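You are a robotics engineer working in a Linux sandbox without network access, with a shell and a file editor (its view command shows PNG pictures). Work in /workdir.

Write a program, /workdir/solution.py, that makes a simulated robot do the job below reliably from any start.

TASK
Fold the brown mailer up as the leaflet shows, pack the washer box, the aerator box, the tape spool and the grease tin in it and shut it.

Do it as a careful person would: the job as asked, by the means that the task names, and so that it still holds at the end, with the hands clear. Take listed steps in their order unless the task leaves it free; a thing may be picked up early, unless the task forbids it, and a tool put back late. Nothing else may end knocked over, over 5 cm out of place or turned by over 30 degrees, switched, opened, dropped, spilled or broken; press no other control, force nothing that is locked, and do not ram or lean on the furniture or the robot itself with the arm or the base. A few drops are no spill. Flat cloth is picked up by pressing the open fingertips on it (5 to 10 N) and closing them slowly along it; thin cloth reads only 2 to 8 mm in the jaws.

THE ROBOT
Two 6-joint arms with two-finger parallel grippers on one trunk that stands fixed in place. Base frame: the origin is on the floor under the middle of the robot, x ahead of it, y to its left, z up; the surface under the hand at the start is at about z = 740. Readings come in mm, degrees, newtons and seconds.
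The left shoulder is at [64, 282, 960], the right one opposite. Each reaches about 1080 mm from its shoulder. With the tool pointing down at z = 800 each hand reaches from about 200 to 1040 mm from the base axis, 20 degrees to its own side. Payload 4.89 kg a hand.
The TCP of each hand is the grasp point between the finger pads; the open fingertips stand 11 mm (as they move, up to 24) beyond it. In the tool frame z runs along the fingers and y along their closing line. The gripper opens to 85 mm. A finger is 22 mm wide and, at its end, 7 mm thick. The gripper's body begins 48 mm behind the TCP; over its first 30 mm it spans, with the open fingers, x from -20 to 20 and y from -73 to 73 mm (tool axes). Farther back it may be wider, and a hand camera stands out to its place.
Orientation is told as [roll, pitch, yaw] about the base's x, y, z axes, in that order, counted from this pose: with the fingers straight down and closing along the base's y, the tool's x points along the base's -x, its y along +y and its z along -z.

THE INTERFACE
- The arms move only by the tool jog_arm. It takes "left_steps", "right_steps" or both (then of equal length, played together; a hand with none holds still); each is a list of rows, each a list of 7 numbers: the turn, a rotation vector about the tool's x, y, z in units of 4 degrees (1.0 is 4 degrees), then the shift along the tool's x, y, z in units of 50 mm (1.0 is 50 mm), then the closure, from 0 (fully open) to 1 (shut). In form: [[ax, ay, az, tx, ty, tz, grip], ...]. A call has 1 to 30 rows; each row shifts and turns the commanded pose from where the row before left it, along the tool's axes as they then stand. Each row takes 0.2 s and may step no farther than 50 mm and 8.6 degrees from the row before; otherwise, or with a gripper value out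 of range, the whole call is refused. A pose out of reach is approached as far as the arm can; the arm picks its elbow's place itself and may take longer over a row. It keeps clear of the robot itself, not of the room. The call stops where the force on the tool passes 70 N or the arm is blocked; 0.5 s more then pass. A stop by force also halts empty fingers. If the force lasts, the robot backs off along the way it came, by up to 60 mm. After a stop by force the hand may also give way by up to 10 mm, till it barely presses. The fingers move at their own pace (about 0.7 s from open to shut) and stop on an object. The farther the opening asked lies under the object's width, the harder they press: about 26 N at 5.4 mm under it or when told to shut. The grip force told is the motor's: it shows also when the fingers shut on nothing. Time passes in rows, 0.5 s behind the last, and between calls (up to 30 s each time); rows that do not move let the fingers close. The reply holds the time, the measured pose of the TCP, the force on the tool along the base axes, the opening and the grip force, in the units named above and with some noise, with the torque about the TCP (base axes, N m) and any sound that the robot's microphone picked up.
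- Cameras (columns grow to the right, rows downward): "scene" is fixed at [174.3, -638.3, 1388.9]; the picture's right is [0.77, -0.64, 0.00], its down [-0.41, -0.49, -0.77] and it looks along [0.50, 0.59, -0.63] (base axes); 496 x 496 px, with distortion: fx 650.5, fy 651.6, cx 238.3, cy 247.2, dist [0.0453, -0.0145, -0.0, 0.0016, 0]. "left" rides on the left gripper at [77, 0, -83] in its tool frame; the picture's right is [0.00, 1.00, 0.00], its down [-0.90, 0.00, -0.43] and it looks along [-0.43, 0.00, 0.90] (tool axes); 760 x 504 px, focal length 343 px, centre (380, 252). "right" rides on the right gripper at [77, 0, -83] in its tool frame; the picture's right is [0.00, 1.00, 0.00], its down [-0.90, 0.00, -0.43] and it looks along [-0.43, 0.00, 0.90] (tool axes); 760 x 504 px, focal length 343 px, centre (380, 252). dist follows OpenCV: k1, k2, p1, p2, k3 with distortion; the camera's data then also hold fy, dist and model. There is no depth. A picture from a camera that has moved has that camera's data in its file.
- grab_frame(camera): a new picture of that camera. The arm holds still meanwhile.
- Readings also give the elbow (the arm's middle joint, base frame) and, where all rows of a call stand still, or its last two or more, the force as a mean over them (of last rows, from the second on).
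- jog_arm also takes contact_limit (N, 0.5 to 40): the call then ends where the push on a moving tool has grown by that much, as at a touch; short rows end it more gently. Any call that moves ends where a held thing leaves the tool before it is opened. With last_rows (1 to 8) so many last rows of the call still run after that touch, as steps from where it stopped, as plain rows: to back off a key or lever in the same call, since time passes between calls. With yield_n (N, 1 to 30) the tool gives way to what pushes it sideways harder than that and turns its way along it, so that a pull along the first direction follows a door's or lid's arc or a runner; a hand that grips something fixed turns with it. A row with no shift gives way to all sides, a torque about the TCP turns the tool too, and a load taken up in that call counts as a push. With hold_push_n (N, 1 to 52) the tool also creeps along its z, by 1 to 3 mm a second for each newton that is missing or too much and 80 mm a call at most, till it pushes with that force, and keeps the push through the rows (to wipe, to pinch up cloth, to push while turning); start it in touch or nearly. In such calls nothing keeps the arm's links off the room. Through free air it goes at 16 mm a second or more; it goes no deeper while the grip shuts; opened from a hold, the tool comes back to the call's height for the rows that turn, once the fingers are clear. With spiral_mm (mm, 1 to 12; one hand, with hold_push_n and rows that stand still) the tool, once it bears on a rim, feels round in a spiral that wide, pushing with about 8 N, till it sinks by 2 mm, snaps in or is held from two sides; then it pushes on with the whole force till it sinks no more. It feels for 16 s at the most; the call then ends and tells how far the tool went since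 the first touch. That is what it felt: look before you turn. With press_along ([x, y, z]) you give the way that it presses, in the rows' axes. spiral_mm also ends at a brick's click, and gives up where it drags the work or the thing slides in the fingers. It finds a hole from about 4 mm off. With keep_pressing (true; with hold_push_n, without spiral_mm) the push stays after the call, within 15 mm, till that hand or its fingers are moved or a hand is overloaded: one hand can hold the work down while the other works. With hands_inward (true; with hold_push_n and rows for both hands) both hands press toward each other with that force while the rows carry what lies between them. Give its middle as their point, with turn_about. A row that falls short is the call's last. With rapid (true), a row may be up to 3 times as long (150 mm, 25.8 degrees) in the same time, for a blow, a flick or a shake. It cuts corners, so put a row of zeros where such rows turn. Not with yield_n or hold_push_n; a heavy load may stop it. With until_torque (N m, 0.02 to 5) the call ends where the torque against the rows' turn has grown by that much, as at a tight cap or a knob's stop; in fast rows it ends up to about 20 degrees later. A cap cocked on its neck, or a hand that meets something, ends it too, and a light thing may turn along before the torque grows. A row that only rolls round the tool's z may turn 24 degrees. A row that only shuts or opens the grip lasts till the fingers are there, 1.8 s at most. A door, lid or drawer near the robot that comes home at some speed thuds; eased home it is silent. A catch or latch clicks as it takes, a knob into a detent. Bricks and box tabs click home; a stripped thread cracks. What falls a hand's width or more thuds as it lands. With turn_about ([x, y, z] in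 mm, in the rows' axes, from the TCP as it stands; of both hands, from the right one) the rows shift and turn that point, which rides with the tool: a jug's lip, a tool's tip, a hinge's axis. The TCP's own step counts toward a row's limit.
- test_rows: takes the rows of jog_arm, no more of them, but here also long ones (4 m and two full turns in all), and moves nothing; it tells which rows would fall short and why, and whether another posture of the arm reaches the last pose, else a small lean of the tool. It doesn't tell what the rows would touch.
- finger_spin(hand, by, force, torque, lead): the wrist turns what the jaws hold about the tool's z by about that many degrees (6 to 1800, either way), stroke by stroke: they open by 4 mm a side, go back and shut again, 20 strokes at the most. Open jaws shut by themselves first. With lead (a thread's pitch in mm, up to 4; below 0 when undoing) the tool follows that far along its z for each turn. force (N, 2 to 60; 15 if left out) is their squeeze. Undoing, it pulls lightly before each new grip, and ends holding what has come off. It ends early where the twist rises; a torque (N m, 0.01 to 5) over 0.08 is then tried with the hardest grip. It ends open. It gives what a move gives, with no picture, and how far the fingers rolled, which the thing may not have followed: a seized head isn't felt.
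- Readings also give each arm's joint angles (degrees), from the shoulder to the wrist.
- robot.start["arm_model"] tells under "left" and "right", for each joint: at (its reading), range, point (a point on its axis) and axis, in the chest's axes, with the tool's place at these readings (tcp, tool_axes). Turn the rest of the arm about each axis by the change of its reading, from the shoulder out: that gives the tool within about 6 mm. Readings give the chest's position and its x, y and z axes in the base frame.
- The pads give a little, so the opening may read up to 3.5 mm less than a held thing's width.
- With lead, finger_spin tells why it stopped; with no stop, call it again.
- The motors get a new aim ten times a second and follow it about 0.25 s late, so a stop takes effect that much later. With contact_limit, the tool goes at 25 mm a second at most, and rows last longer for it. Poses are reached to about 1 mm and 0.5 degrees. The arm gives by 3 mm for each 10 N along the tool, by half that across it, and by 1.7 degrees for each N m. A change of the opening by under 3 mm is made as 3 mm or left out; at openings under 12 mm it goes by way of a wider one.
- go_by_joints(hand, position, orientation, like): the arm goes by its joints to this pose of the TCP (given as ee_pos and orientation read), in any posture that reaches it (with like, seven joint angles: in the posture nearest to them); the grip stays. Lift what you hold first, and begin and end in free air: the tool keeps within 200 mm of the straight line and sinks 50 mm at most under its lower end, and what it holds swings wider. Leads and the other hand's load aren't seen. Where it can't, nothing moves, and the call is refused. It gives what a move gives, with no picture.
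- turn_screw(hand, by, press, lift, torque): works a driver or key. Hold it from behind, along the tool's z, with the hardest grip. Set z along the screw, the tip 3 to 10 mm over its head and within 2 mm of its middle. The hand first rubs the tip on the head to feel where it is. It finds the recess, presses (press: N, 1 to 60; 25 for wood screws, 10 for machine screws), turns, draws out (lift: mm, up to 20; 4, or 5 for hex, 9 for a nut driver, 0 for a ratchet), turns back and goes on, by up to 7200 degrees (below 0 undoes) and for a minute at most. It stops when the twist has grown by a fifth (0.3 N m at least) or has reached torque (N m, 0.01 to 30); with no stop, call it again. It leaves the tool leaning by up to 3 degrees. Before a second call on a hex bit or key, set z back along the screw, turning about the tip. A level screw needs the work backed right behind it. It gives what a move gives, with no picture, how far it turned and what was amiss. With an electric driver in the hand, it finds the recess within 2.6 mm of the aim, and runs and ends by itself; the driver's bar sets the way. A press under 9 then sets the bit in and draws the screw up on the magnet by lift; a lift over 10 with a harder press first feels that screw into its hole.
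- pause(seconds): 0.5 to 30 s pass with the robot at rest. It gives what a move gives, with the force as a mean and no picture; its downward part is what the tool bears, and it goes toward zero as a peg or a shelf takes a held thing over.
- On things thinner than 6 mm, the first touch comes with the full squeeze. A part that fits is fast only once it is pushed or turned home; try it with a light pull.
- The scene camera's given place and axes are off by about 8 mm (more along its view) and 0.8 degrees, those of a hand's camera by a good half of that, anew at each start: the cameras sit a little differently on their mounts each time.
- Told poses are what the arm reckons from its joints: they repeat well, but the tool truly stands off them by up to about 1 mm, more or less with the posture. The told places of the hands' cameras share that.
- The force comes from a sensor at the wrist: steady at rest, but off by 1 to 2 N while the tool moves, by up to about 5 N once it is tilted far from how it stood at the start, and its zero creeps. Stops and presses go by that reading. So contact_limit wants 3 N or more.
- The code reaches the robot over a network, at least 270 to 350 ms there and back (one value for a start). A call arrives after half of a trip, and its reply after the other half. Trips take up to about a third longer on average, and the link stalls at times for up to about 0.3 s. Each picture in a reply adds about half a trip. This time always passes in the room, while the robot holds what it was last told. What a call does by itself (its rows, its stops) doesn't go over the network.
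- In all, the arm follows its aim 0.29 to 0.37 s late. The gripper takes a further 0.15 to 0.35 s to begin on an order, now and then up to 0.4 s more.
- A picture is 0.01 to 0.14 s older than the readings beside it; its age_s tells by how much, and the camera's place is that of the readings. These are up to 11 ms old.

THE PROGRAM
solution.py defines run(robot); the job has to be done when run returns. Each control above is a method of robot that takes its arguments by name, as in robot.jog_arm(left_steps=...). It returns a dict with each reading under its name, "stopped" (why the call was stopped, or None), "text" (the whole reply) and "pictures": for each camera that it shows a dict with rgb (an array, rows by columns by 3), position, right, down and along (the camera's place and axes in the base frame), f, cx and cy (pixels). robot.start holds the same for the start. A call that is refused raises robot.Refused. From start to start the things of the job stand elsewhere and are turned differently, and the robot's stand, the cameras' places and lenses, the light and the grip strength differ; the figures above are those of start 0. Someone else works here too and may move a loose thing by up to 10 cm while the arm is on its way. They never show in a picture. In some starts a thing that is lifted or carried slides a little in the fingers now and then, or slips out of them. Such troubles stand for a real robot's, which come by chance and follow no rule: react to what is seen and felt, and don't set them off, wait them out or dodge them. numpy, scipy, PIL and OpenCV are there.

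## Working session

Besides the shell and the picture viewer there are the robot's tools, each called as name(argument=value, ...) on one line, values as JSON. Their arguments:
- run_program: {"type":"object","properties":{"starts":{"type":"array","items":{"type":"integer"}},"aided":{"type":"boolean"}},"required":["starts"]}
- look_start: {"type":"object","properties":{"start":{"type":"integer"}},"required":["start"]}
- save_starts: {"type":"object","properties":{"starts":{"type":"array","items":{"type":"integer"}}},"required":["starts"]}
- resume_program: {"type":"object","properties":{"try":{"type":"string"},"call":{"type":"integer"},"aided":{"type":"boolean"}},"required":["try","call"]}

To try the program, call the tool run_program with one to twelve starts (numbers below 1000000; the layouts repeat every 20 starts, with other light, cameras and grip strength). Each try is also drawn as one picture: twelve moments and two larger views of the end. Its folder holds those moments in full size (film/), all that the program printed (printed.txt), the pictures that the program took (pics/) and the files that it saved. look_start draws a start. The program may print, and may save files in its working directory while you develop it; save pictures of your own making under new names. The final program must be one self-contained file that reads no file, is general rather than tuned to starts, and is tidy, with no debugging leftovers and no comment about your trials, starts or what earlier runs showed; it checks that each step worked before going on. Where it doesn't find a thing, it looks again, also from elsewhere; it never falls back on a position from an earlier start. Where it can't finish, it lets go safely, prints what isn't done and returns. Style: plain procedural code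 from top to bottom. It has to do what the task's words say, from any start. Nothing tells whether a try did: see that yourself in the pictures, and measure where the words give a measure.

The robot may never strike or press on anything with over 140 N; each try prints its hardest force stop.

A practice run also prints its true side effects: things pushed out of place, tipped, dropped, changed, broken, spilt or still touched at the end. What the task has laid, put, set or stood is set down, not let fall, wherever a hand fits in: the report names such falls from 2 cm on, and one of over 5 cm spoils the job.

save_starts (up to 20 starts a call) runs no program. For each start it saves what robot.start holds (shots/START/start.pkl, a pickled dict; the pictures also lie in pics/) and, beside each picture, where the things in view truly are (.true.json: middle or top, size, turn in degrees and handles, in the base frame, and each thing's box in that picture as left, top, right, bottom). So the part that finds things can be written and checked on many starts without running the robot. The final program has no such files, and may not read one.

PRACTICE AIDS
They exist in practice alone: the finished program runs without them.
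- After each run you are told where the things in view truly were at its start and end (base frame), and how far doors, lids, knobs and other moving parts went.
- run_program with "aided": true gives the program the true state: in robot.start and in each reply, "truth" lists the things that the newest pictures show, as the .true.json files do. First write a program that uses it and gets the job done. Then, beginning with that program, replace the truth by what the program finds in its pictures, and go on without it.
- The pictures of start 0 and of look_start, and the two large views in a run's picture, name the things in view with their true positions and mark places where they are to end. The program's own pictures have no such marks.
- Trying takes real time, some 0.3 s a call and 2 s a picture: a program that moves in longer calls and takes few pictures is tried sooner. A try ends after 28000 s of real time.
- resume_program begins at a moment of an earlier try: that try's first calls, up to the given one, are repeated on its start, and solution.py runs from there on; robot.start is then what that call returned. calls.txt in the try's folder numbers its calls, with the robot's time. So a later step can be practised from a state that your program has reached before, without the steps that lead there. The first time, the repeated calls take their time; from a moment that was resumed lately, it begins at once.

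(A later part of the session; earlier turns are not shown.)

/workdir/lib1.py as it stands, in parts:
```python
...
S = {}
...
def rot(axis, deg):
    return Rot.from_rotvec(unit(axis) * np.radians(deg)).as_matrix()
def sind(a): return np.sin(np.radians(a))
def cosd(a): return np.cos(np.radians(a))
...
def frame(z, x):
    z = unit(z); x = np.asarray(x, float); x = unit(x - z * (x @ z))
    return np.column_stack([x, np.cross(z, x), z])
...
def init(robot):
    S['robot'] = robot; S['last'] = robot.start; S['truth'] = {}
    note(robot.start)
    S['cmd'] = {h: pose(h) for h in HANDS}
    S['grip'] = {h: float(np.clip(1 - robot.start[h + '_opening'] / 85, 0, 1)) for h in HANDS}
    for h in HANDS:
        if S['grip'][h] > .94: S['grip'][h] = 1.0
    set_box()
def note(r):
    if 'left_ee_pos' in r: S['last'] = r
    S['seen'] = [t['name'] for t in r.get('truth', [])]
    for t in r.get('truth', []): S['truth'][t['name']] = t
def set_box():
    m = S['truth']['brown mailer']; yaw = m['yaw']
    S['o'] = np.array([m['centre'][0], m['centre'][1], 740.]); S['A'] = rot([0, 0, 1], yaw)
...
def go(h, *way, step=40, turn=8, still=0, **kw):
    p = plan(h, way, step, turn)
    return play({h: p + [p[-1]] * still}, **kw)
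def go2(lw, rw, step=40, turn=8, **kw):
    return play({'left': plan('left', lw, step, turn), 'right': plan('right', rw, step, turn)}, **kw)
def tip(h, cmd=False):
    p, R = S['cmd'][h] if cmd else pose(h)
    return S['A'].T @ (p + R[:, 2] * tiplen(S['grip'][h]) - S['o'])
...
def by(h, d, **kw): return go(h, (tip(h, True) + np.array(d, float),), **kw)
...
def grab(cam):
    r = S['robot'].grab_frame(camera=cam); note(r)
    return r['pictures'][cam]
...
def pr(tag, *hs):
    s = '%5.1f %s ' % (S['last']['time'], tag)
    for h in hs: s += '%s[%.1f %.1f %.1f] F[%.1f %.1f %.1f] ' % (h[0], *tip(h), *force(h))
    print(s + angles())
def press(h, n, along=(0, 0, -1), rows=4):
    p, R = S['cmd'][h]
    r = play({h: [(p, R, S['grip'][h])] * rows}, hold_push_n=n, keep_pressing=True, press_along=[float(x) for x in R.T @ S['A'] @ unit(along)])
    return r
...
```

run_program(starts=[14,12], aided=true)

```text
start 14: the program ran to its end; ended at 84 s after 32 calls; force stops 0; side effects: parcel front is still touched; picture: runs/011_start14/film.png
truly, at the start (base frame, mm): brown mailer middle [521.0, 36.0, 741.0], turned -84.0 degrees; washer box middle [528.0, 307.0, 749.0], turned -152.0 degrees; brown mailer inside top [525.0, 37.0, 743.0], turned -84.0 degrees; aerator box middle [674.0, -140.0, 749.0], turned -18.0 degrees; tape spool middle [753.0, 242.0, 748.0], turned -133.0 degrees; grease tin middle [483.0, -329.0, 748.0], turned -41.0 degrees; brown mailer right inner wall middle [541.0, -152.0, 741.0], turned to 0.0 degrees (shut 90.0, open 0.0); brown mailer right wall top middle [537.0, -118.0, 741.0], turned to 0.0 degrees (shut 90.0, open 0.0); brown mailer right outer wall middle [534.0, -83.0, 741.0], turned to -0.0 degrees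 (shut 90.0, open 0.0); brown mailer right front ear middle [446.0, -82.0, 741.0], turned to -0.0 degrees (shut 90.0, open 0.0); brown mailer right back ear middle [619.0, -64.0, 741.0], turned to 0.0 degrees (shut 90.0, open 0.0); brown mailer right lid wing middle [705.0, -45.0, 741.0], turned to 0.0 degrees (shut 90.0, open 0.0); brown mailer front wall middle [433.0, 27.0, 741.0], turned to 0.0 degrees (shut 90.0, open 0.0); brown mailer left lid wing middle [683.0, 155.0, 741.0], turned to 0.0 degrees (shut 90.0, open 0.0); brown mailer left inner wall middle [500.0, 224.0, 741.0], turned to 0.0 degrees (shut 90.0, open 0.0); brown mailer back wall middle [608.0, 46.0, 741.0], turned to -0.0 degrees (shut 90.0, open 0.0)
truly, at the end (base frame, mm): brown mailer middle [435.0, 1.0, 742.0], turned -89.0 degrees; washer box middle [528.0, 307.0, 749.0], turned -152.0 degrees; brown mailer inside top [439.0, 1.0, 743.0], turned -89.0 degrees; aerator box middle [674.0, -140.0, 749.0], turned -18.0 degrees; tape spool middle [753.0, 242.0, 748.0], turned -133.0 degrees; grease tin middle [483.0, -329.0, 748.0], turned -41.0 degrees; brown mailer front wall middle [369.0, 0.0, 771.0], turned to 71.9 degrees (shut 90.0, open 0.0); brown mailer right front ear middle [371.0, -110.0, 770.0], turned to 0.1 degrees (shut 90.0, open 0.0); brown mailer right outer wall middle [437.0, -119.0, 742.0], turned to 0.1 degrees (shut 90.0, open 0.0); brown mailer left front ear middle [368.0, 110.0, 770.0], turned to 0.0 degrees (shut 90.0, open 0.0); brown mailer left outer wall middle [433.0, 121.0, 742.0], turned to 0.1 degrees (shut 90.0, open 0.0); brown mailer left back ear middle [520.0, 112.0, 742.0], turned to 0.1 degrees (shut 90.0, open 0.0); brown mailer right wall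 top middle [437.0, -154.0, 742.0], turned to 0.0 degrees (shut 90.0, open 0.0); brown mailer back wall middle [523.0, 2.0, 742.0], turned to -0.0 degrees (shut 90.0, open 0.0); brown mailer left wall top middle [433.0, 156.0, 742.0], turned to 0.0 degrees (shut 90.0, open 0.0); brown mailer right inner wall middle [438.0, -188.0, 742.0], turned to -0.0 degrees (shut 90.0, open 0.0)
truly, parts that move: brown mailer right inner wall turns from 90 (shut) to 0 (open) degrees: 0 at the start, 0 to 0 on the way, -0 at the end; brown mailer right wall top turns from 90 (shut) to 0 (open) degrees: 0 at the start, 0 to 0 on the way, 0 at the end; brown mailer right outer wall turns from 90 (shut) to 0 (open) degrees: -0 at the start, -0 to 0.1 on the way, 0.1 at the end; brown mailer right front ear turns from 90 (shut) to 0 (open) degrees: -0 at the start, -0 to 0.1 on the way, 0.1 at the end; brown mailer right back ear turns from 90 (shut) to 0 (open) degrees: 0 at the start, 0 to 0 on the way, 0 at the end; brown mailer right lid wing turns from 90 (shut) to 0 (open) degrees: 0 at the start, 0 to 0 on the way, 0 at the end; brown mailer front wall turns from 90 (shut) to 0 (open) degrees: 0 at the start, 0 to 128.3 on the way, 71.9 at the end; brown mailer left lid wing turns from 90 (shut) to 0 (open) degrees: 0 at the start, 0 to 0.1 on the way, 0.1 at the end
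  5.4 caged l[-151.7 66.9 0.3] F[-0.3 -0.1 -0.4] r[151.4 -66.8 1.4] F[0.3 0.4 0.4]  | box 521 36 741 y-84 t0
  9.9 moved l[-151.3 66.5 0.5] F[-0.2 0.6 -0.9] r[151.4 -67.0 0.6] F[0.2 0.7 -0.2]  | box 435 1 742 y-89 t0
 17.0 press l[-50.2 19.2 3.2] F[-1.4 -4.1 19.6]  | box 435 1 741 y-89 t0
 19.9 under r[45.1 -80.9 -9.1] F[-0.6 1.3 -0.3]  | box 435 1 741 y-89 t0
 23.3 lifted r[45.2 -60.7 48.4] F[-0.0 -0.9 -3.8] FW=46 | box 436 1 741 y-88 t0
 28.9 pinched r[45.0 -81.2 31.5] F[0.7 4.3 0.9] FW=46 | box 438 0 741 y-87 t0
4.1
 32.4 folded 70 r[44.5 -69.2 39.3] F[-1.0 1.1 4.0] FW=66 | box 438 0 741 y-87 t0
[-0.48, -0.41, 0.25]
 34.9   free r[44.6 -82.5 30.0] F[-1.7 1.6 -1.4] FW=32 | box 438 0 741 y-87 t0
 39.7 folded 90 r[43.8 -55.8 42.3] F[-2.6 3.5 5.7] FW=86 | box 438 0 741 y-88 t0
[-0.25, -0.28, 0.27]
 42.2   free r[44.7 -71.3 36.6] F[-0.9 1.0 -0.3] FW=43 | box 438 0 741 y-88 t0
 48.4 folded 112 r[43.9 -40.7 39.1] F[-1.6 5.1 4.4] FW=109 | box 437 1 741 y-88 t0
[0.16, -0.42, 0.17]
 50.9   free r[45.2 -57.6 39.0] F[-0.1 0.1 -0.3] FW=63 | box 437 1 741 y-88 t0
 61.7   10 s FW=63 | box 437 1 741 y-88 t0
 66.6 folded 130 r[44.0 -30.6 32.1] F[0.3 4.3 2.7] FW=128 | box 437 1 741 y-88 t0
[0.42, -0.42, -0.18]
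 69.2   free r[45.2 -45.9 37.3] F[0.5 -1.2 0.2] FW=82 | box 436 1 741 y-88 t0
 74.0 unfolded 70 r[44.7 -69.4 36.7] F[-2.1 4.7 -2.7] FW=69 | box 436 1 741 y-89 t0
 77.2   free r[45.0 -57.3 39.6] F[0.8 0.5 0.4] FW=67 | box 436 1 741 y-89 t0
 83.0 tilt r[45.1 -68.8 37.7] F[-0.3 1.0 0.1] FW=71 | box 435 1 742 y-89 t0
{'brown mailer right lid wing': [705.0, -45.0, 741.0], 'brown mailer left lid wing': [607.0, 106.0, 742.0], 'brown mailer lid': [609.0, 6.0, 742.0]}

start 12: the program ran to its end; ended at 87 s after 32 calls; force stops 0; side effects: none; picture: runs/011_start12/film.png
truly, at the start (base frame, mm): brown mailer middle [504.0, 53.0, 741.0], turned -102.0 degrees; washer box middle [623.0, 362.0, 749.0], turned -78.0 degrees; brown mailer inside top [508.0, 52.0, 743.0], turned -102.0 degrees; aerator box middle [555.0, -181.0, 749.0], turned -151.0 degrees; tape spool middle [444.0, 403.0, 748.0], turned -138.0 degrees; grease tin middle [673.0, -170.0, 748.0], turned -132.0 degrees; brown mailer left inner wall middle [544.0, 238.0, 741.0], turned to 0.0 degrees (shut 90.0, open 0.0); brown mailer left wall top middle [537.0, 205.0, 741.0], turned to 0.0 degrees (shut 90.0, open 0.0); brown mailer left outer wall middle [529.0, 171.0, 741.0], turned to -0.0 degrees (shut 90.0, open 0.0); brown mailer right back ear middle [566.0, -72.0, 741.0], turned to 0.0 degrees (shut 90.0, open 0.0); brown mailer left front ear middle [442.0, 179.0, 741.0], turned to -0.0 degrees (shut 90.0, open 0.0); brown mailer right wall top middle [472.0, -98.0, 741.0], turned to 0.0 degrees (shut 90.0, open 0.0); brown mailer right outer wall middle [479.0, -64.0, 741.0], turned to -0.0 degrees (shut 90.0, open 0.0); brown mailer right inner wall middle [464.0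, -132.0, 741.0], turned to 0.0 degrees (shut 90.0, open 0.0); brown mailer left back ear middle [612.0, 143.0, 741.0], turned to 0.0 degrees (shut 90.0, open 0.0); brown mailer right lid wing middle [654.0, -81.0, 741.0], turned to 0.0 degrees (shut 90.0, open 0.0)
truly, at the end (base frame, mm): brown mailer middle [453.0, 5.0, 741.0], turned -75.0 degrees; washer box middle [623.0, 362.0, 749.0], turned -78.0 degrees; brown mailer inside top [457.0, 6.0, 743.0], turned -75.0 degrees; aerator box middle [599.0, -180.0, 749.0], turned -171.0 degrees; grease tin middle [673.0, -170.0, 748.0], turned -132.0 degrees; brown mailer front wall middle [368.0, -17.0, 742.0], turned to 0.7 degrees (shut 90.0, open 0.0); brown mailer right front ear middle [397.0, -123.0, 742.0], turned to -0.0 degrees (shut 90.0, open 0.0); brown mailer left outer wall middle [422.0, 121.0, 742.0], turned to 0.2 degrees (shut 90.0, open 0.0); brown mailer right outer wall middle [483.0, -111.0, 742.0], turned to 0.1 degrees (shut 90.0, open 0.0); brown mailer left back ear middle [509.0, 133.0, 742.0], turned to 0.4 degrees (shut 90.0, open 0.0); brown mailer back wall middle [538.0, 27.0, 742.0], turned to 0.1 degrees (shut 90.0, open 0.0); brown mailer left wall top middle [414.0, 155.0, 742.0], turned to 0.0 degrees (shut 90.0, open 0.0); brown mailer right wall top middle [492.0, -145.0, 742.0], turned to 0.1 degrees (shut 90.0, open 0.0); brown mailer left front ear middle [341.0, 89.0, 742.0], turned to 0.1 degrees (shut 90.0, open 0.0); brown mailer left inner wall middle [405.0, 188.0, 742.0], turned to 0.1 degrees (shut 90.0, open 0.0); brown mailer right inner wall middle [501.0, -178.0, 742.0], turned to 0.1 degrees (shut 90.0, open 0.0)
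truly, parts that move: brown mailer left inner wall turns from 90 (shut) to 0 (open) degrees: 0 at the start, 0 to 0.1 on the way, 0.1 at the end; brown mailer left wall top turns from 90 (shut) to 0 (open) degrees: 0 at the start, 0 to 0.1 on the way, 0 at the end; brown mailer left outer wall turns from 90 (shut) to 0 (open) degrees: -0 at the start, -0 to 0.3 on the way, 0.2 at the end; brown mailer right back ear turns from 90 (shut) to 0 (open) degrees: 0 at the start, 0 to 0 on the way, 0 at the end; brown mailer left front ear turns from 90 (shut) to 0 (open) degrees: -0 at the start, -0 to 0.2 on the way, 0.1 at the end; brown mailer right wall top turns from 90 (shut) to 0 (open) degrees: 0 at the start, 0 to 0.1 on the way, 0.1 at the end; brown mailer right outer wall turns from 90 (shut) to 0 (open) degrees: -0 at the start, -0 to 0.1 on the way, 0.1 at the end; brown mailer right inner wall turns from 90 (shut) to 0 (open) degrees: 0 at the start, 0 to 0.1 on the way, 0.1 at the end
  5.7 caged l[-152.2 67.1 0.6] F[0.9 -0.3 -0.4] r[151.6 -66.4 1.0] F[0.1 0.2 -0.3]  | box 504 53 741 y-102 t0
 10.9 moved l[-151.5 67.5 3.1] F[-0.5 2.2 5.5] r[151.8 -66.5 0.4] F[0.1 0.6 -0.5]  | box 439 0 742 y-80 t0
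 18.1 press l[-49.8 19.8 3.2] F[-2.1 -4.3 19.0]  | box 439 1 741 y-80 t0
 21.5 under r[45.1 -92.5 -10.3] F[-2.3 -26.9 2.0]  | box 439 1 741 y-80 t0
 24.9 lifted r[45.3 -59.4 48.9] F[0.1 4.4 0.3]  | box 453 6 741 y-75 t0
 31.1 pinched r[45.2 -81.3 30.9] F[0.8 4.9 -0.3]  | box 453 5 741 y-75 t0
0.0
 34.5 folded 70 r[44.5 -69.7 36.6] F[0.1 1.8 0.0]  | box 453 5 741 y-75 t0
[-0.04, 0.22, -0.01]
 37.1   free r[44.6 -82.3 29.4] F[0.4 3.8 -0.3]  | box 453 5 741 y-75 t0
 41.9 folded 90 r[44.8 -57.1 39.2] F[0.3 0.1 0.0]  | box 453 5 741 y-75 t0
[0.03, 0.03, 0.0]
 44.4   free r[45.0 -71.8 36.8] F[-0.4 2.5 0.2]  | box 453 5 741 y-75 t0
 50.6 folded 112 r[44.8 -42.6 36.6] F[0.2 -1.9 0.1]  | box 453 5 741 y-75 t0
[0.05, -0.22, -0.03]
 53.1   free r[44.6 -57.5 39.3] F[0.7 0.3 0.0]  | box 453 5 741 y-75 t0
 63.9   10 s  | box 453 5 741 y-75 t0
 68.7 folded 130 r[45.4 -33.0 30.8] F[2.0 -2.4 -0.7]  | box 453 5 741 y-75 t0
[0.23, -0.1, -0.2]
 71.2   free r[44.7 -45.8 37.2] F[2.0 -1.5 -0.2]  | box 453 5 741 y-75 t0
 76.7 unfolded 70 r[45.1 -69.9 37.0] F[-0.4 2.9 0.6]  | box 453 5 741 y-75 t0
 79.2   free r[44.6 -57.0 39.8] F[0.9 0.4 -0.2]  | box 453 5 741 y-75 t0
 85.6 tilt r[45.5 -68.8 37.4] F[-0.0 2.1 0.2]  | box 453 5 741 y-75 t0
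{'brown mailer right lid wing': [654.0, -81.0, 741.0], 'brown mailer left lid wing': [596.0, 146.0, 742.0]}
```

```bash
cd /workdir && cat > e7.py <<'EOF'
def fw(): return S['truth']['brown mailer front wall']['now']
def run(robot):
    init(robot)
    xe = {521: 365, 504: 325}[int(S['o'][0])]
    RLc = frame([0, 0, -1], [-1, 0, 0]); RRc = frame([0, 0, -1], [1, 0, 0])
    c = np.array([140 + 11, -59 - 7, 0.]); m = np.array([1, -1, 0.]); up = np.array([0, 0, 1.])
    go2([(-(c + 5 * m) + 60 * up, RLc, 1), (-(c + 5 * m) + 6 * up,)], [(c + 5 * m + 60 * up, RRc, 1), (c + 5 * m + 6 * up,)], step=30)
    go2([(-(c + 5 * m) - 2 * up,), (-c - 2 * up,)], [(c + 5 * m - 2 * up,), (c - 2 * up,)], step=2); pr('caged', 'left', 'right')
    grab('scene')
    S['o'] = np.array([xe + 60., 0, 740]); S['A'] = rot([0, 0, 1], -90)
    go2([(-c - 2 * up, RLc)], [(c - 2 * up, RRc)], step=8); pr('moved', 'left', 'right')
    go2([(-(c + 5 * m) + .7 * up,), (-(c + 5 * m) + 70 * up,)], [(c + 5 * m + .7 * up,), (c + 5 * m + 70 * up,)]); set_box()
    RL = frame([sind(20), 0, -cosd(20)], [0, -1, 0])
    H = np.array([0, -56.5, 1.5])
    def hand(a, lean, w, depth=25):
        R = frame([0, sind(lean), -cosd(lean)], [1, 0, 0])
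        e = H + [45, 0, 0] + rot([1, 0, 0], -a) @ [0, -63, -1.5]
        return (e + R[:, 2] * depth + np.array([0, cosd(lean), sind(lean)]) * w / 2, R, 1 - w / 85)
    go2([([-50, 35, 30], RL, 1), ([-50, 35, 7], RL, 1)], [(hand(0, 40, 60)[0] + [0, -30, 70], *hand(0, 40, 60)[1:])])
    press('left', 15); pr('press', 'left')
    t, R, g = hand(0, 40, 60)
    go('right', (t + [0, -28, -10], R, g), (t + [0, 0, -10], R, g), step=20); pr('under', 'right')
    go('right', *[hand(a, 40, 60) for a in range(0, 71, 7)], step=10, still=2); pr('lifted', 'right')
    t = tip('right', True)
    go('right', (t + [0, -55, -15],), (t + [0, -75, 50],), step=20); pr('  free')
    RR = frame([0, 0, -1], [1, 0, 0])
    def at(a, r=50):
        if a < 90: return (H + [45, -7, -13] + rot([1, 0, 0], -a) @ [0, -63, -1.5], RR, 1)
        return (H + [45, -7, 0] + rot([1, 0, 0], -a) @ [0, -r, -1.5], RR, 1)
    go('right', (at(25)[0] + [0, -10, 60], RR, 1), (at(25)[0] + [0, -10, 0],))
    a0 = 30
    for top, hold in [(90, 0), (90, 12), (120, 0), (150, 0), (170, 0)]:
        go('right', *[at(a) for a in np.linspace(a0, top, 9)], step=16, still=2); pr('pushed %d' % top, 'right')
        if hold: note(robot.pause(seconds=hold)); pr('  held', 'right')
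        a0 = .6 * (top - 14) - 20
        go('right', *[at(a) for a in np.linspace(top, a0, 8)], step=25); pr('  free', 'right')
    note(robot.pause(seconds=10)); pr('  10 s')
    by('right', [0, -20, 80])
    grab('scene')
EOF
cat lib1.py e7.py > solution.py
```

```text
(no output)
```

run_program(starts=[12], aided=true)

```text
start 12: the program ran to its end; ended at 85 s after 25 calls; force stops 0; side effects: parcel is still touched; picture: runs/012_start12/film.png
truly, at the start (base frame, mm): brown mailer middle [504.0, 53.0, 741.0], turned -102.0 degrees; washer box middle [623.0, 362.0, 749.0], turned -78.0 degrees; brown mailer inside top [508.0, 52.0, 743.0], turned -102.0 degrees; aerator box middle [555.0, -181.0, 749.0], turned -151.0 degrees; tape spool middle [444.0, 403.0, 748.0], turned -138.0 degrees; grease tin middle [673.0, -170.0, 748.0], turned -132.0 degrees; brown mailer left inner wall middle [544.0, 238.0, 741.0], turned to 0.0 degrees (shut 90.0, open 0.0); brown mailer left wall top middle [537.0, 205.0, 741.0], turned to 0.0 degrees (shut 90.0, open 0.0); brown mailer left outer wall middle [529.0, 171.0, 741.0], turned to -0.0 degrees (shut 90.0, open 0.0); brown mailer right back ear middle [566.0, -72.0, 741.0], turned to 0.0 degrees (shut 90.0, open 0.0); brown mailer left front ear middle [442.0, 179.0, 741.0], turned to -0.0 degrees (shut 90.0, open 0.0); brown mailer right wall top middle [472.0, -98.0, 741.0], turned to 0.0 degrees (shut 90.0, open 0.0); brown mailer right outer wall middle [479.0, -64.0, 741.0], turned to -0.0 degrees (shut 90.0, open 0.0); brown mailer right inner wall middle [464.0, -132.0, 741.0], turned to 0.0 degrees (shut 90.0, open 0.0); brown mailer left back ear middle [612.0, 143.0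, 741.0], turned to 0.0 degrees (shut 90.0, open 0.0); brown mailer right lid wing middle [654.0, -81.0, 741.0], turned to 0.0 degrees (shut 90.0, open 0.0)
truly, at the end (base frame, mm): brown mailer middle [438.0, -10.0, 741.0], turned -69.0 degrees; washer box middle [623.0, 362.0, 749.0], turned -78.0 degrees; brown mailer inside top [442.0, -9.0, 743.0], turned -69.0 degrees; aerator box middle [586.0, -178.0, 749.0], turned -165.0 degrees; tape spool middle [444.0, 403.0, 748.0], turned -138.0 degrees; grease tin middle [673.0, -170.0, 748.0], turned -132.0 degrees; brown mailer left outer wall middle [396.0, 102.0, 742.0], turned to 0.1 degrees (shut 90.0, open 0.0); brown mailer left back ear middle [480.0, 123.0, 742.0], turned to 0.2 degrees (shut 90.0, open 0.0); brown mailer back wall middle [521.0, 21.0, 742.0], turned to 0.0 degrees (shut 90.0, open 0.0); brown mailer left wall top middle [384.0, 135.0, 742.0], turned to 0.0 degrees (shut 90.0, open 0.0); brown mailer left front ear middle [322.0, 63.0, 756.0], turned to 0.0 degrees (shut 90.0, open 0.0); brown mailer front wall middle [360.0, -40.0, 757.0], turned to 28.8 degrees (shut 90.0, open 0.0); brown mailer left inner wall middle [371.0, 167.0, 742.0], turned to -0.0 degrees (shut 90.0, open 0.0); brown mailer left lid wing middle [566.0, 145.0, 742.0], turned to 0.0 degrees (shut 90.0, open 0.0); brown mailer lid middle [601.0, 51.0, 742.0], turned to -0.0 degrees (shut 90.0, open 0.0); brown mailer right front ear middle [399.0, -143.0, 756.0], turned to 0.0 degrees (shut 90.0, open 0.0)
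truly, parts that move: brown mailer left inner wall turns from 90 (shut) to 0 (open) degrees: 0 at the start, 0 to 0 on the way, -0 at the end; brown mailer left wall top turns from 90 (shut) to 0 (open) degrees: 0 at the start, 0 to 0.1 on the way, 0 at the end; brown mailer left outer wall turns from 90 (shut) to 0 (open) degrees: -0 at the start, -0 to 0.2 on the way, 0.1 at the end; brown mailer right back ear turns from 90 (shut) to 0 (open) degrees: 0 at the start, 0 to 0 on the way, 0 at the end; brown mailer left front ear turns from 90 (shut) to 0 (open) degrees: -0 at the start, -0 to -0 on the way, 0 at the end; brown mailer right wall top turns from 90 (shut) to 0 (open) degrees: 0 at the start, 0 to 0 on the way, 0 at the end; brown mailer right outer wall turns from 90 (shut) to 0 (open) degrees: -0 at the start, -0 to 0.1 on the way, 0 at the end; brown mailer right inner wall turns from 90 (shut) to 0 (open) degrees: 0 at the start, 0 to 0 on the way, 0 at the end
  6.5 caged l[-151.8 67.0 0.2] F[-1.4 1.0 4.1] r[151.1 -66.7 0.2] F[3.5 -2.4 6.1]  | box 504 53 741 y-102 t0
 11.9 moved l[-150.9 67.1 0.2] F[-0.3 3.3 6.2] r[150.9 -66.2 -2.2] F[-0.5 0.0 -0.6]  | box 427 -11 742 y-75 t0
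 19.4 press l[-49.2 35.5 3.3] F[-2.9 -4.0 15.8]  | box 427 -11 741 y-75 t0
 22.1 under r[44.8 -88.4 -10.5] F[-1.5 -17.5 2.8]  | box 427 -11 741 y-75 t0
 26.3 lifted r[44.9 -41.5 59.8] F[1.6 0.5 -1.9] FW=59 | box 440 -11 742 y-69 t0
 28.7   free FW=28 | box 439 -11 741 y-69 t0
 34.2 pushed 90 r[44.6 -65.4 51.8] F[0.9 0.3 -0.1] FW=28 | box 439 -11 741 y-69 t0
 36.8   free r[45.0 -121.9 14.6] F[0.8 -0.6 -0.7] FW=28 | box 438 -11 741 y-69 t0
 40.0 pushed 90 r[44.9 -65.6 51.3] F[0.1 0.2 0.0] FW=28 | box 438 -11 741 y-69 t0
 52.7   held r[44.8 -65.6 51.3] F[0.6 0.4 -0.1] FW=28 | box 438 -10 741 y-69 t0
 55.3   free r[44.5 -121.6 14.2] F[0.3 1.2 0.2] FW=28 | box 438 -10 741 y-69 t0
 58.5 pushed 120 r[45.0 -40.1 44.8] F[1.2 0.2 -0.5] FW=28 | box 438 -10 741 y-69 t0
 61.0   free r[44.9 -111.0 30.4] F[0.2 0.0 1.0] FW=28 | box 438 -10 741 y-69 t0
 64.2 pushed 150 r[45.3 -21.6 27.5] F[0.5 0.5 -1.3] FW=28 | box 438 -10 741 y-69 t0
 66.8   free r[44.7 -94.8 43.0] F[0.9 0.3 0.6] FW=28 | box 438 -10 741 y-69 t0
 70.0 pushed 170 r[45.1 -15.3 11.1] F[-0.0 -0.1 -0.7] FW=28 | box 438 -10 741 y-69 t0
 72.5   free r[44.7 -83.1 48.5] F[0.3 0.2 0.7] FW=28 | box 438 -10 741 y-69 t0
 83.3   10 s FW=28 | box 438 -10 741 y-69 t0
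```

```bash
cd /workdir; for g in egl osmesa; do MUJOCO_GL=$g python3 -c "
import mujoco
m=mujoco.MjModel.from_xml_string('<mujoco><worldbody><geom size=\"1\"/></worldbody></mujoco>');r=mujoco.Renderer(m,100,100);print('ok')" 2>&1 | tail -1; done
```

```text
AttributeError: 'NoneType' object has no attribute 'eglQueryString'
AttributeError: 'NoneType' object has no attribute 'glGetError'
```

```bash
cd /workdir && ls && cat lib1.py && cat e6.py && ls runs
```

```text
e1.py
e2.py
e3.py
e4.py
e5.py
e6.py
e7.py
g1.py
g2.py
g3.py
lib0.py
lib1.py
mont.py
pics
runs
shots
solution.py
start0
tools.py
v
import numpy as np, cv2, pickle, time
from scipy.spatial.transform import Rotation as Rot
R0 = np.diag([-1.0, 1.0, -1.0])
S = {}
HANDS = ('left', 'right')
def unit(v):
    v = np.asarray(v, float); return v / np.linalg.norm(v)
def rot(axis, deg):
    return Rot.from_rotvec(unit(axis) * np.radians(deg)).as_matrix()
def sind(a): return np.sin(np.radians(a))
def cosd(a): return np.cos(np.radians(a))
def ori_to_R(o):
    return Rot.from_euler('xyz', o, degrees=True).as_matrix() @ R0
def R_to_ori(R):
    return Rot.from_matrix(R @ R0.T).as_euler('xyz', degrees=True)
def frame(z, x):
    z = unit(z); x = np.asarray(x, float); x = unit(x - z * (x @ z))
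    return np.column_stack([x, np.cross(z, x), z])
def tiplen(g):
    return float(np.interp(85 * (1 - g), [0, 10, 21, 43, 64, 75, 85], [23.7, 24.0, 23.9, 21.9, 17.9, 14.6, 10.7]))
def init(robot):
    S['robot'] = robot; S['last'] = robot.start; S['truth'] = {}
    note(robot.start)
    S['cmd'] = {h: pose(h) for h in HANDS}
    S['grip'] = {h: float(np.clip(1 - robot.start[h + '_opening'] / 85, 0, 1)) for h in HANDS}
    for h in HANDS:
        if S['grip'][h] > .94: S['grip'][h] = 1.0
    set_box()
def note(r):
    if 'left_ee_pos' in r: S['last'] = r
    S['seen'] = [t['name'] for t in r.get('truth', [])]
    for t in r.get('truth', []): S['truth'][t['name']] = t
def set_box():
    m = S['truth']['brown mailer']; yaw = m['yaw']
    S['o'] = np.array([m['centre'][0], m['centre'][1], 740.]); S['A'] = rot([0, 0, 1], yaw)
def pose(h):
    r = S['last']; return np.array(r[h + '_ee_pos'], float), ori_to_R(r[h + '_orientation'])
def seg(p0, Ra, p1, Rb, g, n):
    w = Rot.from_matrix(Ra.T @ Rb).as_rotvec() / n
    return [(p0 + (p1 - p0) * (i + 1) / n, Ra @ Rot.from_rotvec(w * (i + 1)).as_matrix(), g) for i in range(n)]
def nrows(p0, Ra, p1, Rb, step, turn):
    a = np.degrees(Rot.from_matrix(Ra.T @ Rb).magnitude())
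    return int(max(1, np.ceil(np.linalg.norm(p1 - p0) / step - 1e-6), np.ceil(a / turn - 1e-6)))
def play(paths, **kw):
    n = max(len(p) for p in paths.values())
    paths = {h: p + [p[-1]] * (n - len(p)) for h, p in paths.items()}
    for i in range(0, n, 30):
        args = {}
        for h, path in paths.items():
            p0, Ra = S['cmd'][h]; rows = []
            for p, R, g in path[i:i + 30]:
                rows.append([float(x) for x in (*(Rot.from_matrix(Ra.T @ R).as_rotvec(degrees=True) / 4), *(Ra.T @ (p - p0) / 50), g)])
                p0, Ra = p, R
            args[h + '_steps'] = rows; S['cmd'][h] = (p0, Ra); S['grip'][h] = g
        r = S['robot'].jog_arm(**args, **kw); note(r)
        if r['stopped']:
            if 'as much as was asked' not in r['stopped']: print('STOP', r['stopped'][:200])
            for h in paths: S['cmd'][h] = pose(h)
            break
        extra = [l for l in r['text'].split('\n') if l.split(':')[0] not in KNOWN and 'joints allow' not in l]
        if extra: print('   NOTE', extra)
    return r
KNOWN = ['time', 'chest position', 'chest axes'] + [h + '_' + k for h in HANDS for k in ('ee_pos', 'orientation', 'ft_force', 'ft_torque', 'opening', 'finger_force', 'joint angles', 'elbow', 'mean force', 'still pressing with')]
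def plan(h, way, step=40, turn=8):
    """way: (tip in box frame, R in box frame or None, grip or None)"""
    p0, Ra = S['cmd'][h]; g = S['grip'][h]; out = []
    for w in way:
        tip, R, gg = (list(w) + [None, None])[:3]
        g = g if gg is None else gg
        Rb = Ra if R is None else S['A'] @ R
        p1 = S['o'] + S['A'] @ np.asarray(tip, float) - Rb[:, 2] * tiplen(g)
        out += seg(p0, Ra, p1, Rb, g, nrows(p0, Ra, p1, Rb, step, turn)); p0, Ra = p1, Rb
    return out
def go(h, *way, step=40, turn=8, still=0, **kw):
    p = plan(h, way, step, turn)
    return play({h: p + [p[-1]] * still}, **kw)
def go2(lw, rw, step=40, turn=8, **kw):
    return play({'left': plan('left', lw, step, turn), 'right': plan('right', rw, step, turn)}, **kw)
def tip(h, cmd=False):
    p, R = S['cmd'][h] if cmd else pose(h)
    return S['A'].T @ (p + R[:, 2] * tiplen(S['grip'][h]) - S['o'])
def force(h): return S['A'].T @ np.array(S['last'][h + '_ft_force'])
def by(h, d, **kw): return go(h, (tip(h, True) + np.array(d, float),), **kw)
def grip(h, g):
    p, R = S['cmd'][h]; return play({h: [(p, R, g)]})
def grab(cam):
    r = S['robot'].grab_frame(camera=cam); note(r)
    return r['pictures'][cam]
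def angles():
    out = []
    for n in S['seen']:
        t = S['truth'][n]
        if 'now' in t and abs(t['now']) >= 1: out.append(''.join(w[0] for w in n.split()[2:]).upper() + '=%d' % t['now'])
    m = S['truth']['brown mailer']
    return ' '.join(sorted(out)) + ' | box %d %d %d y%d t%d' % (*m['centre'], m['yaw'], m['tilt'])
def pr(tag, *hs):
    s = '%5.1f %s ' % (S['last']['time'], tag)
    for h in hs: s += '%s[%.1f %.1f %.1f] F[%.1f %.1f %.1f] ' % (h[0], *tip(h), *force(h))
    print(s + angles())
def press(h, n, along=(0, 0, -1), rows=4):
    p, R = S['cmd'][h]
    r = play({h: [(p, R, S['grip'][h])] * rows}, hold_push_n=n, keep_pressing=True, press_along=[float(x) for x in R.T @ S['A'] @ unit(along)])
    return r
def sync(h):
    S['cmd'][h] = pose(h)
def fw(): return S['truth']['brown mailer front wall']['now']
def run(robot):
    init(robot)
    xe = {521: 365, 504: 325}[int(S['o'][0])]
    RLc = frame([0, 0, -1], [-1, 0, 0]); RRc = frame([0, 0, -1], [1, 0, 0])
    c = np.array([140 + 11, -59 - 7, 0.]); m = np.array([1, -1, 0.]); up = np.array([0, 0, 1.])
    go2([(-(c + 5 * m) + 60 * up, RLc, 1), (-(c + 5 * m) + .7 * up,)], [(c + 5 * m + 60 * up, RRc, 1), (c + 5 * m + .7 * up,)], step=30)
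    go2([(-(c + .5 * m) + .7 * up,)], [(c + .5 * m + .7 * up,)], step=2); pr('caged', 'left', 'right')
    grab('scene')
    S['o'] = np.array([xe + 64., 0, 740]); S['A'] = rot([0, 0, 1], -90)
    go2([(-(c + .5 * m) + .7 * up, RLc)], [(c + .5 * m + .7 * up, RRc)], step=8); pr('moved', 'left', 'right')
    go2([(-(c + 5 * m) + .7 * up,), (-(c + 5 * m) + 70 * up,)], [(c + 5 * m + .7 * up,), (c + 5 * m + 70 * up,)]); set_box()
    RL = frame([sind(20), 0, -cosd(20)], [0, -1, 0])
    H = np.array([0, -56.5, 1.5])
    def hand(a, lean, w, depth=25):
        # lower pad touches the wall's edge, the wall at angle a
        R = frame([0, sind(lean), -cosd(lean)], [1, 0, 0])
        e = H + [45, 0, 0] + rot([1, 0, 0], -a) @ [0, -63, -1.5]
        return (e + R[:, 2] * depth + np.array([0, cosd(lean), sind(lean)]) * w / 2, R, 1 - w / 85)
    go2([([-50, 20, 30], RL, 1), ([-50, 20, 7], RL, 1)], [(hand(0, 40, 60)[0] + [0, -30, 70], *hand(0, 40, 60)[1:])])
    press('left', 20); pr('press', 'left')
    t, R, g = hand(0, 40, 60)
    go('right', (t + [0, -28, -10], R, g), (t + [0, 0, -10], R, g), step=12); pr('under', 'right')
    go('right', *[hand(a, 40, 60) for a in range(0, 51, 5)], step=6); pr('lifted', 'right')
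    go('right', *[hand(50, 40, w) for w in (50, 40, 30, 20, 10, 3)], step=2.5); grip('right', 1); pr('pinched', 'right'); print(S['last']['right_opening'])
    grab('scene')
    def held(a, g=1):
        return (H + [45, 0, 0] + rot([1, 0, 0], -a) @ [0, -38, 0], frame(rot([1, 0, 0], -a) @ [0, 1, 0], [1, 0, 0]), g)
    a0 = 50
    for top in [70, 90, 112, 130]:
        go('right', *[held(a) for a in np.linspace(a0, top, 8)], turn=6, still=2); pr('folded %d' % top, 'right'); print(S['last']['right_ft_torque'])
        a0 = top - 22
        go('right', *[held(a) for a in np.linspace(top, a0, 4)], held(a0, .4), still=3); pr('  free', 'right')
        if top == 112: note(robot.pause(seconds=10)); pr('  10 s')
        go('right', held(a0), still=3)
    go('right', *[held(a) for a in np.linspace(a0, 70, 8)], still=2); pr('unfolded 70', 'right')
    go('right', *[held(a) for a in np.linspace(70, 90, 4)], held(90, .4), still=3); pr('  free', 'right')
    go('right', held(90), still=3)
    sync('left'); by('left', [0, 0, 100])
    go('right', *[held(a) for a in np.linspace(90, 72, 5)], still=2); pr('tilt', 'right')
    grab('scene'); grab('left'); print({n: t['centre'] for n, t in S['truth'].items() if 'lid' in n or 'tuck' in n})
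002_start12
003_start12
004_start14
005_start14
006_start14
007_start14
008_start14
009_start14
010_start14
011_start12
011_start14
012_start12
```

View /workdir/start0/pics/000_scene.png

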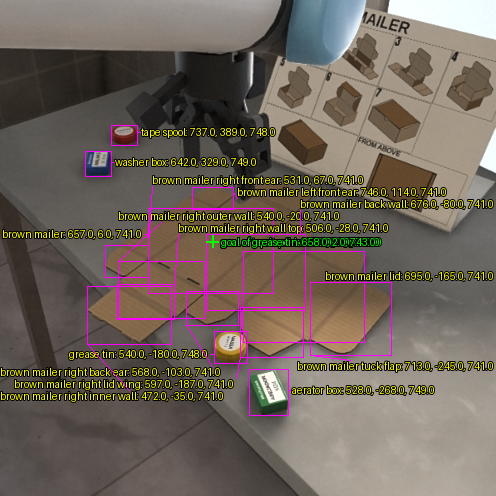

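```bash
cd /workdir && ls runs/003_start12/pics | head -80; cat tools.py; cat mont.py; cat shots/0/pics/000_scene.true.json | head -150
```

```text
000_left.json
000_left.png
000_right.json
000_right.png
000_scene.json
000_scene.png
002_scene.json
002_scene.png
004_left.json
004_left.png
006_left.json
006_left.png
009_left.json
009_left.png
011_left.json
011_left.png
013_left.json
013_left.png
016_left.json
016_left.png
018_left.json
018_left.png
021_left.json
021_left.png
023_left.json
023_left.png
026_left.json
026_left.png
028_left.json
028_left.png
030_left.json
030_left.png
033_left.json
033_left.png
035_left.json
035_left.png
038_left.json
038_left.png
039_scene.json
039_scene.png
import numpy as np, cv2, json
from PIL import Image
def load(f):
    d=json.load(open(f.replace('.png','.json')))
    p={k:(np.array(v) if isinstance(v,list) else v) for k,v in d.items()}
    p['rgb']=np.array(Image.open(f).convert('RGB')); return p
def project(p,X):
    d=X-p['position']; z=d@p['along']; x=(d@p['right'])/z; y=(d@p['down'])/z
    if 'dist' in p:
        k1,k2,p1,p2,k3=p['dist']; r2=x*x+y*y; k=1+k1*r2+k2*r2**2+k3*r2**3
        x,y=x*k+2*p1*x*y+p2*(r2+2*x*x), y*k+p1*(r2+2*y*y)+2*p2*x*y
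    return np.stack([p['cx']+p['f']*x,p['cy']+p.get('fy',p['f'])*y],-1),z
def ortho(p,c,yaw,z,ur,vr,s):
    u=np.arange(ur[0],ur[1],1/s); v=np.arange(vr[1],vr[0],-1/s)
    U,V=np.meshgrid(u,v); a=np.radians(yaw)
    X=np.stack([c[0]+U*np.cos(a)-V*np.sin(a),c[1]+U*np.sin(a)+V*np.cos(a),U*0+z],-1)
    px,d=project(p,X); px[d<1]=-100
    return cv2.remap(p['rgb'],px[...,0].astype('f4')-.5,px[...,1].astype('f4')-.5,cv2.INTER_CUBIC)
def grid(im,ur,vr,s,step=20):
    im=im.copy(); ov=im.copy()
    for u in range(int(np.ceil(ur[0]/step))*step,ur[1],step):
        x=int((u-ur[0])*s); cv2.line(ov,(x,0),(x,im.shape[0]),(0,255,255),1); cv2.putText(im,str(u),(x+2,12),0,.4,(255,255,0))
    for v in range(int(np.ceil(vr[0]/step))*step,vr[1],step):
        y=int((vr[1]-v)*s); cv2.line(ov,(0,y),(im.shape[1],y),(0,255,255),1); cv2.putText(im,str(v),(2,y-2),0,.4,(255,255,0))
    return cv2.addWeighted(im,.8,ov,.2,0)
import sys,numpy as np
from PIL import Image, ImageDraw
def mont(files,cols,out,flip=False,scale=1.0,label=True):
    ims=[]
    for f in files:
        im=Image.open(f).convert('RGB')
        if flip: im=im.rotate(180)
        if scale!=1: im=im.resize((int(im.width*scale),int(im.height*scale)),Image.LANCZOS)
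        if label: ImageDraw.Draw(im).text((3,3),f.split('/')[-1],fill=(255,255,0))
        ims.append(im)
    w=max(i.width for i in ims);h=max(i.height for i in ims)
    rows=(len(ims)+cols-1)//cols
    M=Image.new('RGB',(w*cols,h*rows))
    for k,im in enumerate(ims): M.paste(im,((k%cols)*w,(k//cols)*h))
    M.save(out)
if __name__=='__main__':
    mont(sys.argv[4:],int(sys.argv[1]),'v/a.png',flip=sys.argv[2]=='f',scale=float(sys.argv[3]))
{"time_s": 0.0, "things": [{"name": "brown mailer", "centre": [657.0, 6.0, 741.0], "size": [176.0, 113.0, 3.0], "yaw": -167.0, "tilt": 0, "foot_top_z": [740.0, 743.0], "box": [148, 208, 273, 293]}, {"name": "washer box", "centre": [642.0, 329.0, 749.0], "size": [58.0, 40.0, 18.0], "yaw": 54.0, "tilt": 0, "foot_top_z": [740.0, 758.0], "box": [85, 151, 111, 176]}, {"name": "brown mailer inside", "top": [658.0, 2.0, 743.0], "size": [132.0, 86.0], "yaw": -167.0}, {"name": "aerator box", "centre": [528.0, -268.0, 749.0], "size": [50.0, 34.0, 18.0], "yaw": 67.0, "tilt": 0, "foot_top_z": [740.0, 758.0], "box": [249, 369, 288, 415]}, {"name": "tape spool", "centre": [737.0, 389.0, 748.0], "size": [50.0, 50.0, 17.0], "yaw": -20.0, "tilt": 0, "foot_top_z": [740.0, 757.0], "box": [111, 125, 137, 145]}, {"name": "grease tin", "centre": [540.0, -180.0, 748.0], "size": [42.0, 42.0, 17.0], "yaw": -142.0, "tilt": 0, "foot_top_z": [740.0, 757.0], "box": [214, 331, 247, 363]}, {"name": "brown mailer right back ear", "centre": [568.0, -103.0, 741.0], "handles": [[549.0, -103.0, 741.0]], "moves": "turns", "axis": [-0.22, 0.98, 0.0], "pivot": [593.0, -99.0, 741.0], "now": 0.0, "shut_open": [90.0, 0.0], "box": [186, 291, 238, 325]}, {"name": "brown mailer right lid wing", "centre": [597.0, -187.0, 741.0], "handles": [[577.0, -203.0, 741.0]], "moves": "turns",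 "axis": [-0.22, 0.98, 0.0], "pivot": [619.0, -180.0, 741.0], "now": 0.0, "shut_open": [90.0, 0.0], "box": [240, 307, 303, 357]}, {"name": "brown mailer right wall top", "centre": [506.0, -28.0, 741.0], "moves": "turns", "axis": [-0.22, 0.98, 0.0], "pivot": [509.0, -27.0, 741.0], "now": -0.0, "shut_open": [90.0, 0.0], "box": [117, 284, 174, 319]}, {"name": "brown mailer right outer wall", "centre": [540.0, -20.0, 741.0], "moves": "turns", "axis": [-0.22, 0.98, 0.0], "pivot": [571.0, -13.0, 741.0], "now": -0.0, "shut_open": [90.0, 0.0], "box": [118, 261, 204, 318]}, {"name": "brown mailer right inner wall", "centre": [472.0, -35.0, 741.0], "handles": [[450.0, -40.0, 741.0]], "moves": "turns", "axis": [-0.22, 0.98, 0.0], "pivot": [503.0, -28.0, 741.0], "now": -0.0, "shut_open": [90.0, 0.0], "box": [87, 286, 171, 344]}, {"name": "brown mailer lid", "centre": [695.0, -165.0, 741.0], "moves": "turns", "axis": [-0.98, -0.22, 0.0], "pivot": [683.0, -111.0, 741.0], "now": -0.0, "shut_open": [90.0, 0.0], "box": [243, 251, 364, 342]}, {"name": "brown mailer back wall", "centre": [676.0, -80.0, 741.0], "moves": "turns", "axis": [-0.98, -0.22, 0.0], "pivot": [669.0, -49.0, 741.0], "now": -0.0, "shut_open": [90.0, 0.0], "box": [206, 234, 305, 310]}, {"name": "brown mailer tuck flap", "centre": [713.0, -245.0, 741.0], "handles": [[717.0, -265.0, 741.0]], "moves": "turns", "axis": [-0.98, -0.22, 0.0], "pivot": [707.0, -218.0, 741.0], "now": -0.0, "shut_open": [90.0, 0.0], "box": [310, 282, 391, 355]}, {"name": "brown mailer right front ear", "centre": [531.0, 67.0, 741.0], "handles": [[513.0, 59.0, 741.0]], "moves": "turns", "axis": [-0.22, 0.98, 0.0], "pivot": [555.0, 74.0, 741.0], "now": -0.0, "shut_open": [90.0, 0.0], "box": [105, 245, 148, 277]}, {"name": "brown mailer left front ear",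 "centre": [746.0, 114.0, 741.0], "handles": [[765.0, 115.0, 741.0]], "moves": "turns", "axis": [0.22, -0.98, 0.0], "pivot": [721.0, 111.0, 741.0], "now": -0.0, "shut_open": [90.0, 0.0], "box": [192, 187, 233, 209]}]}
```

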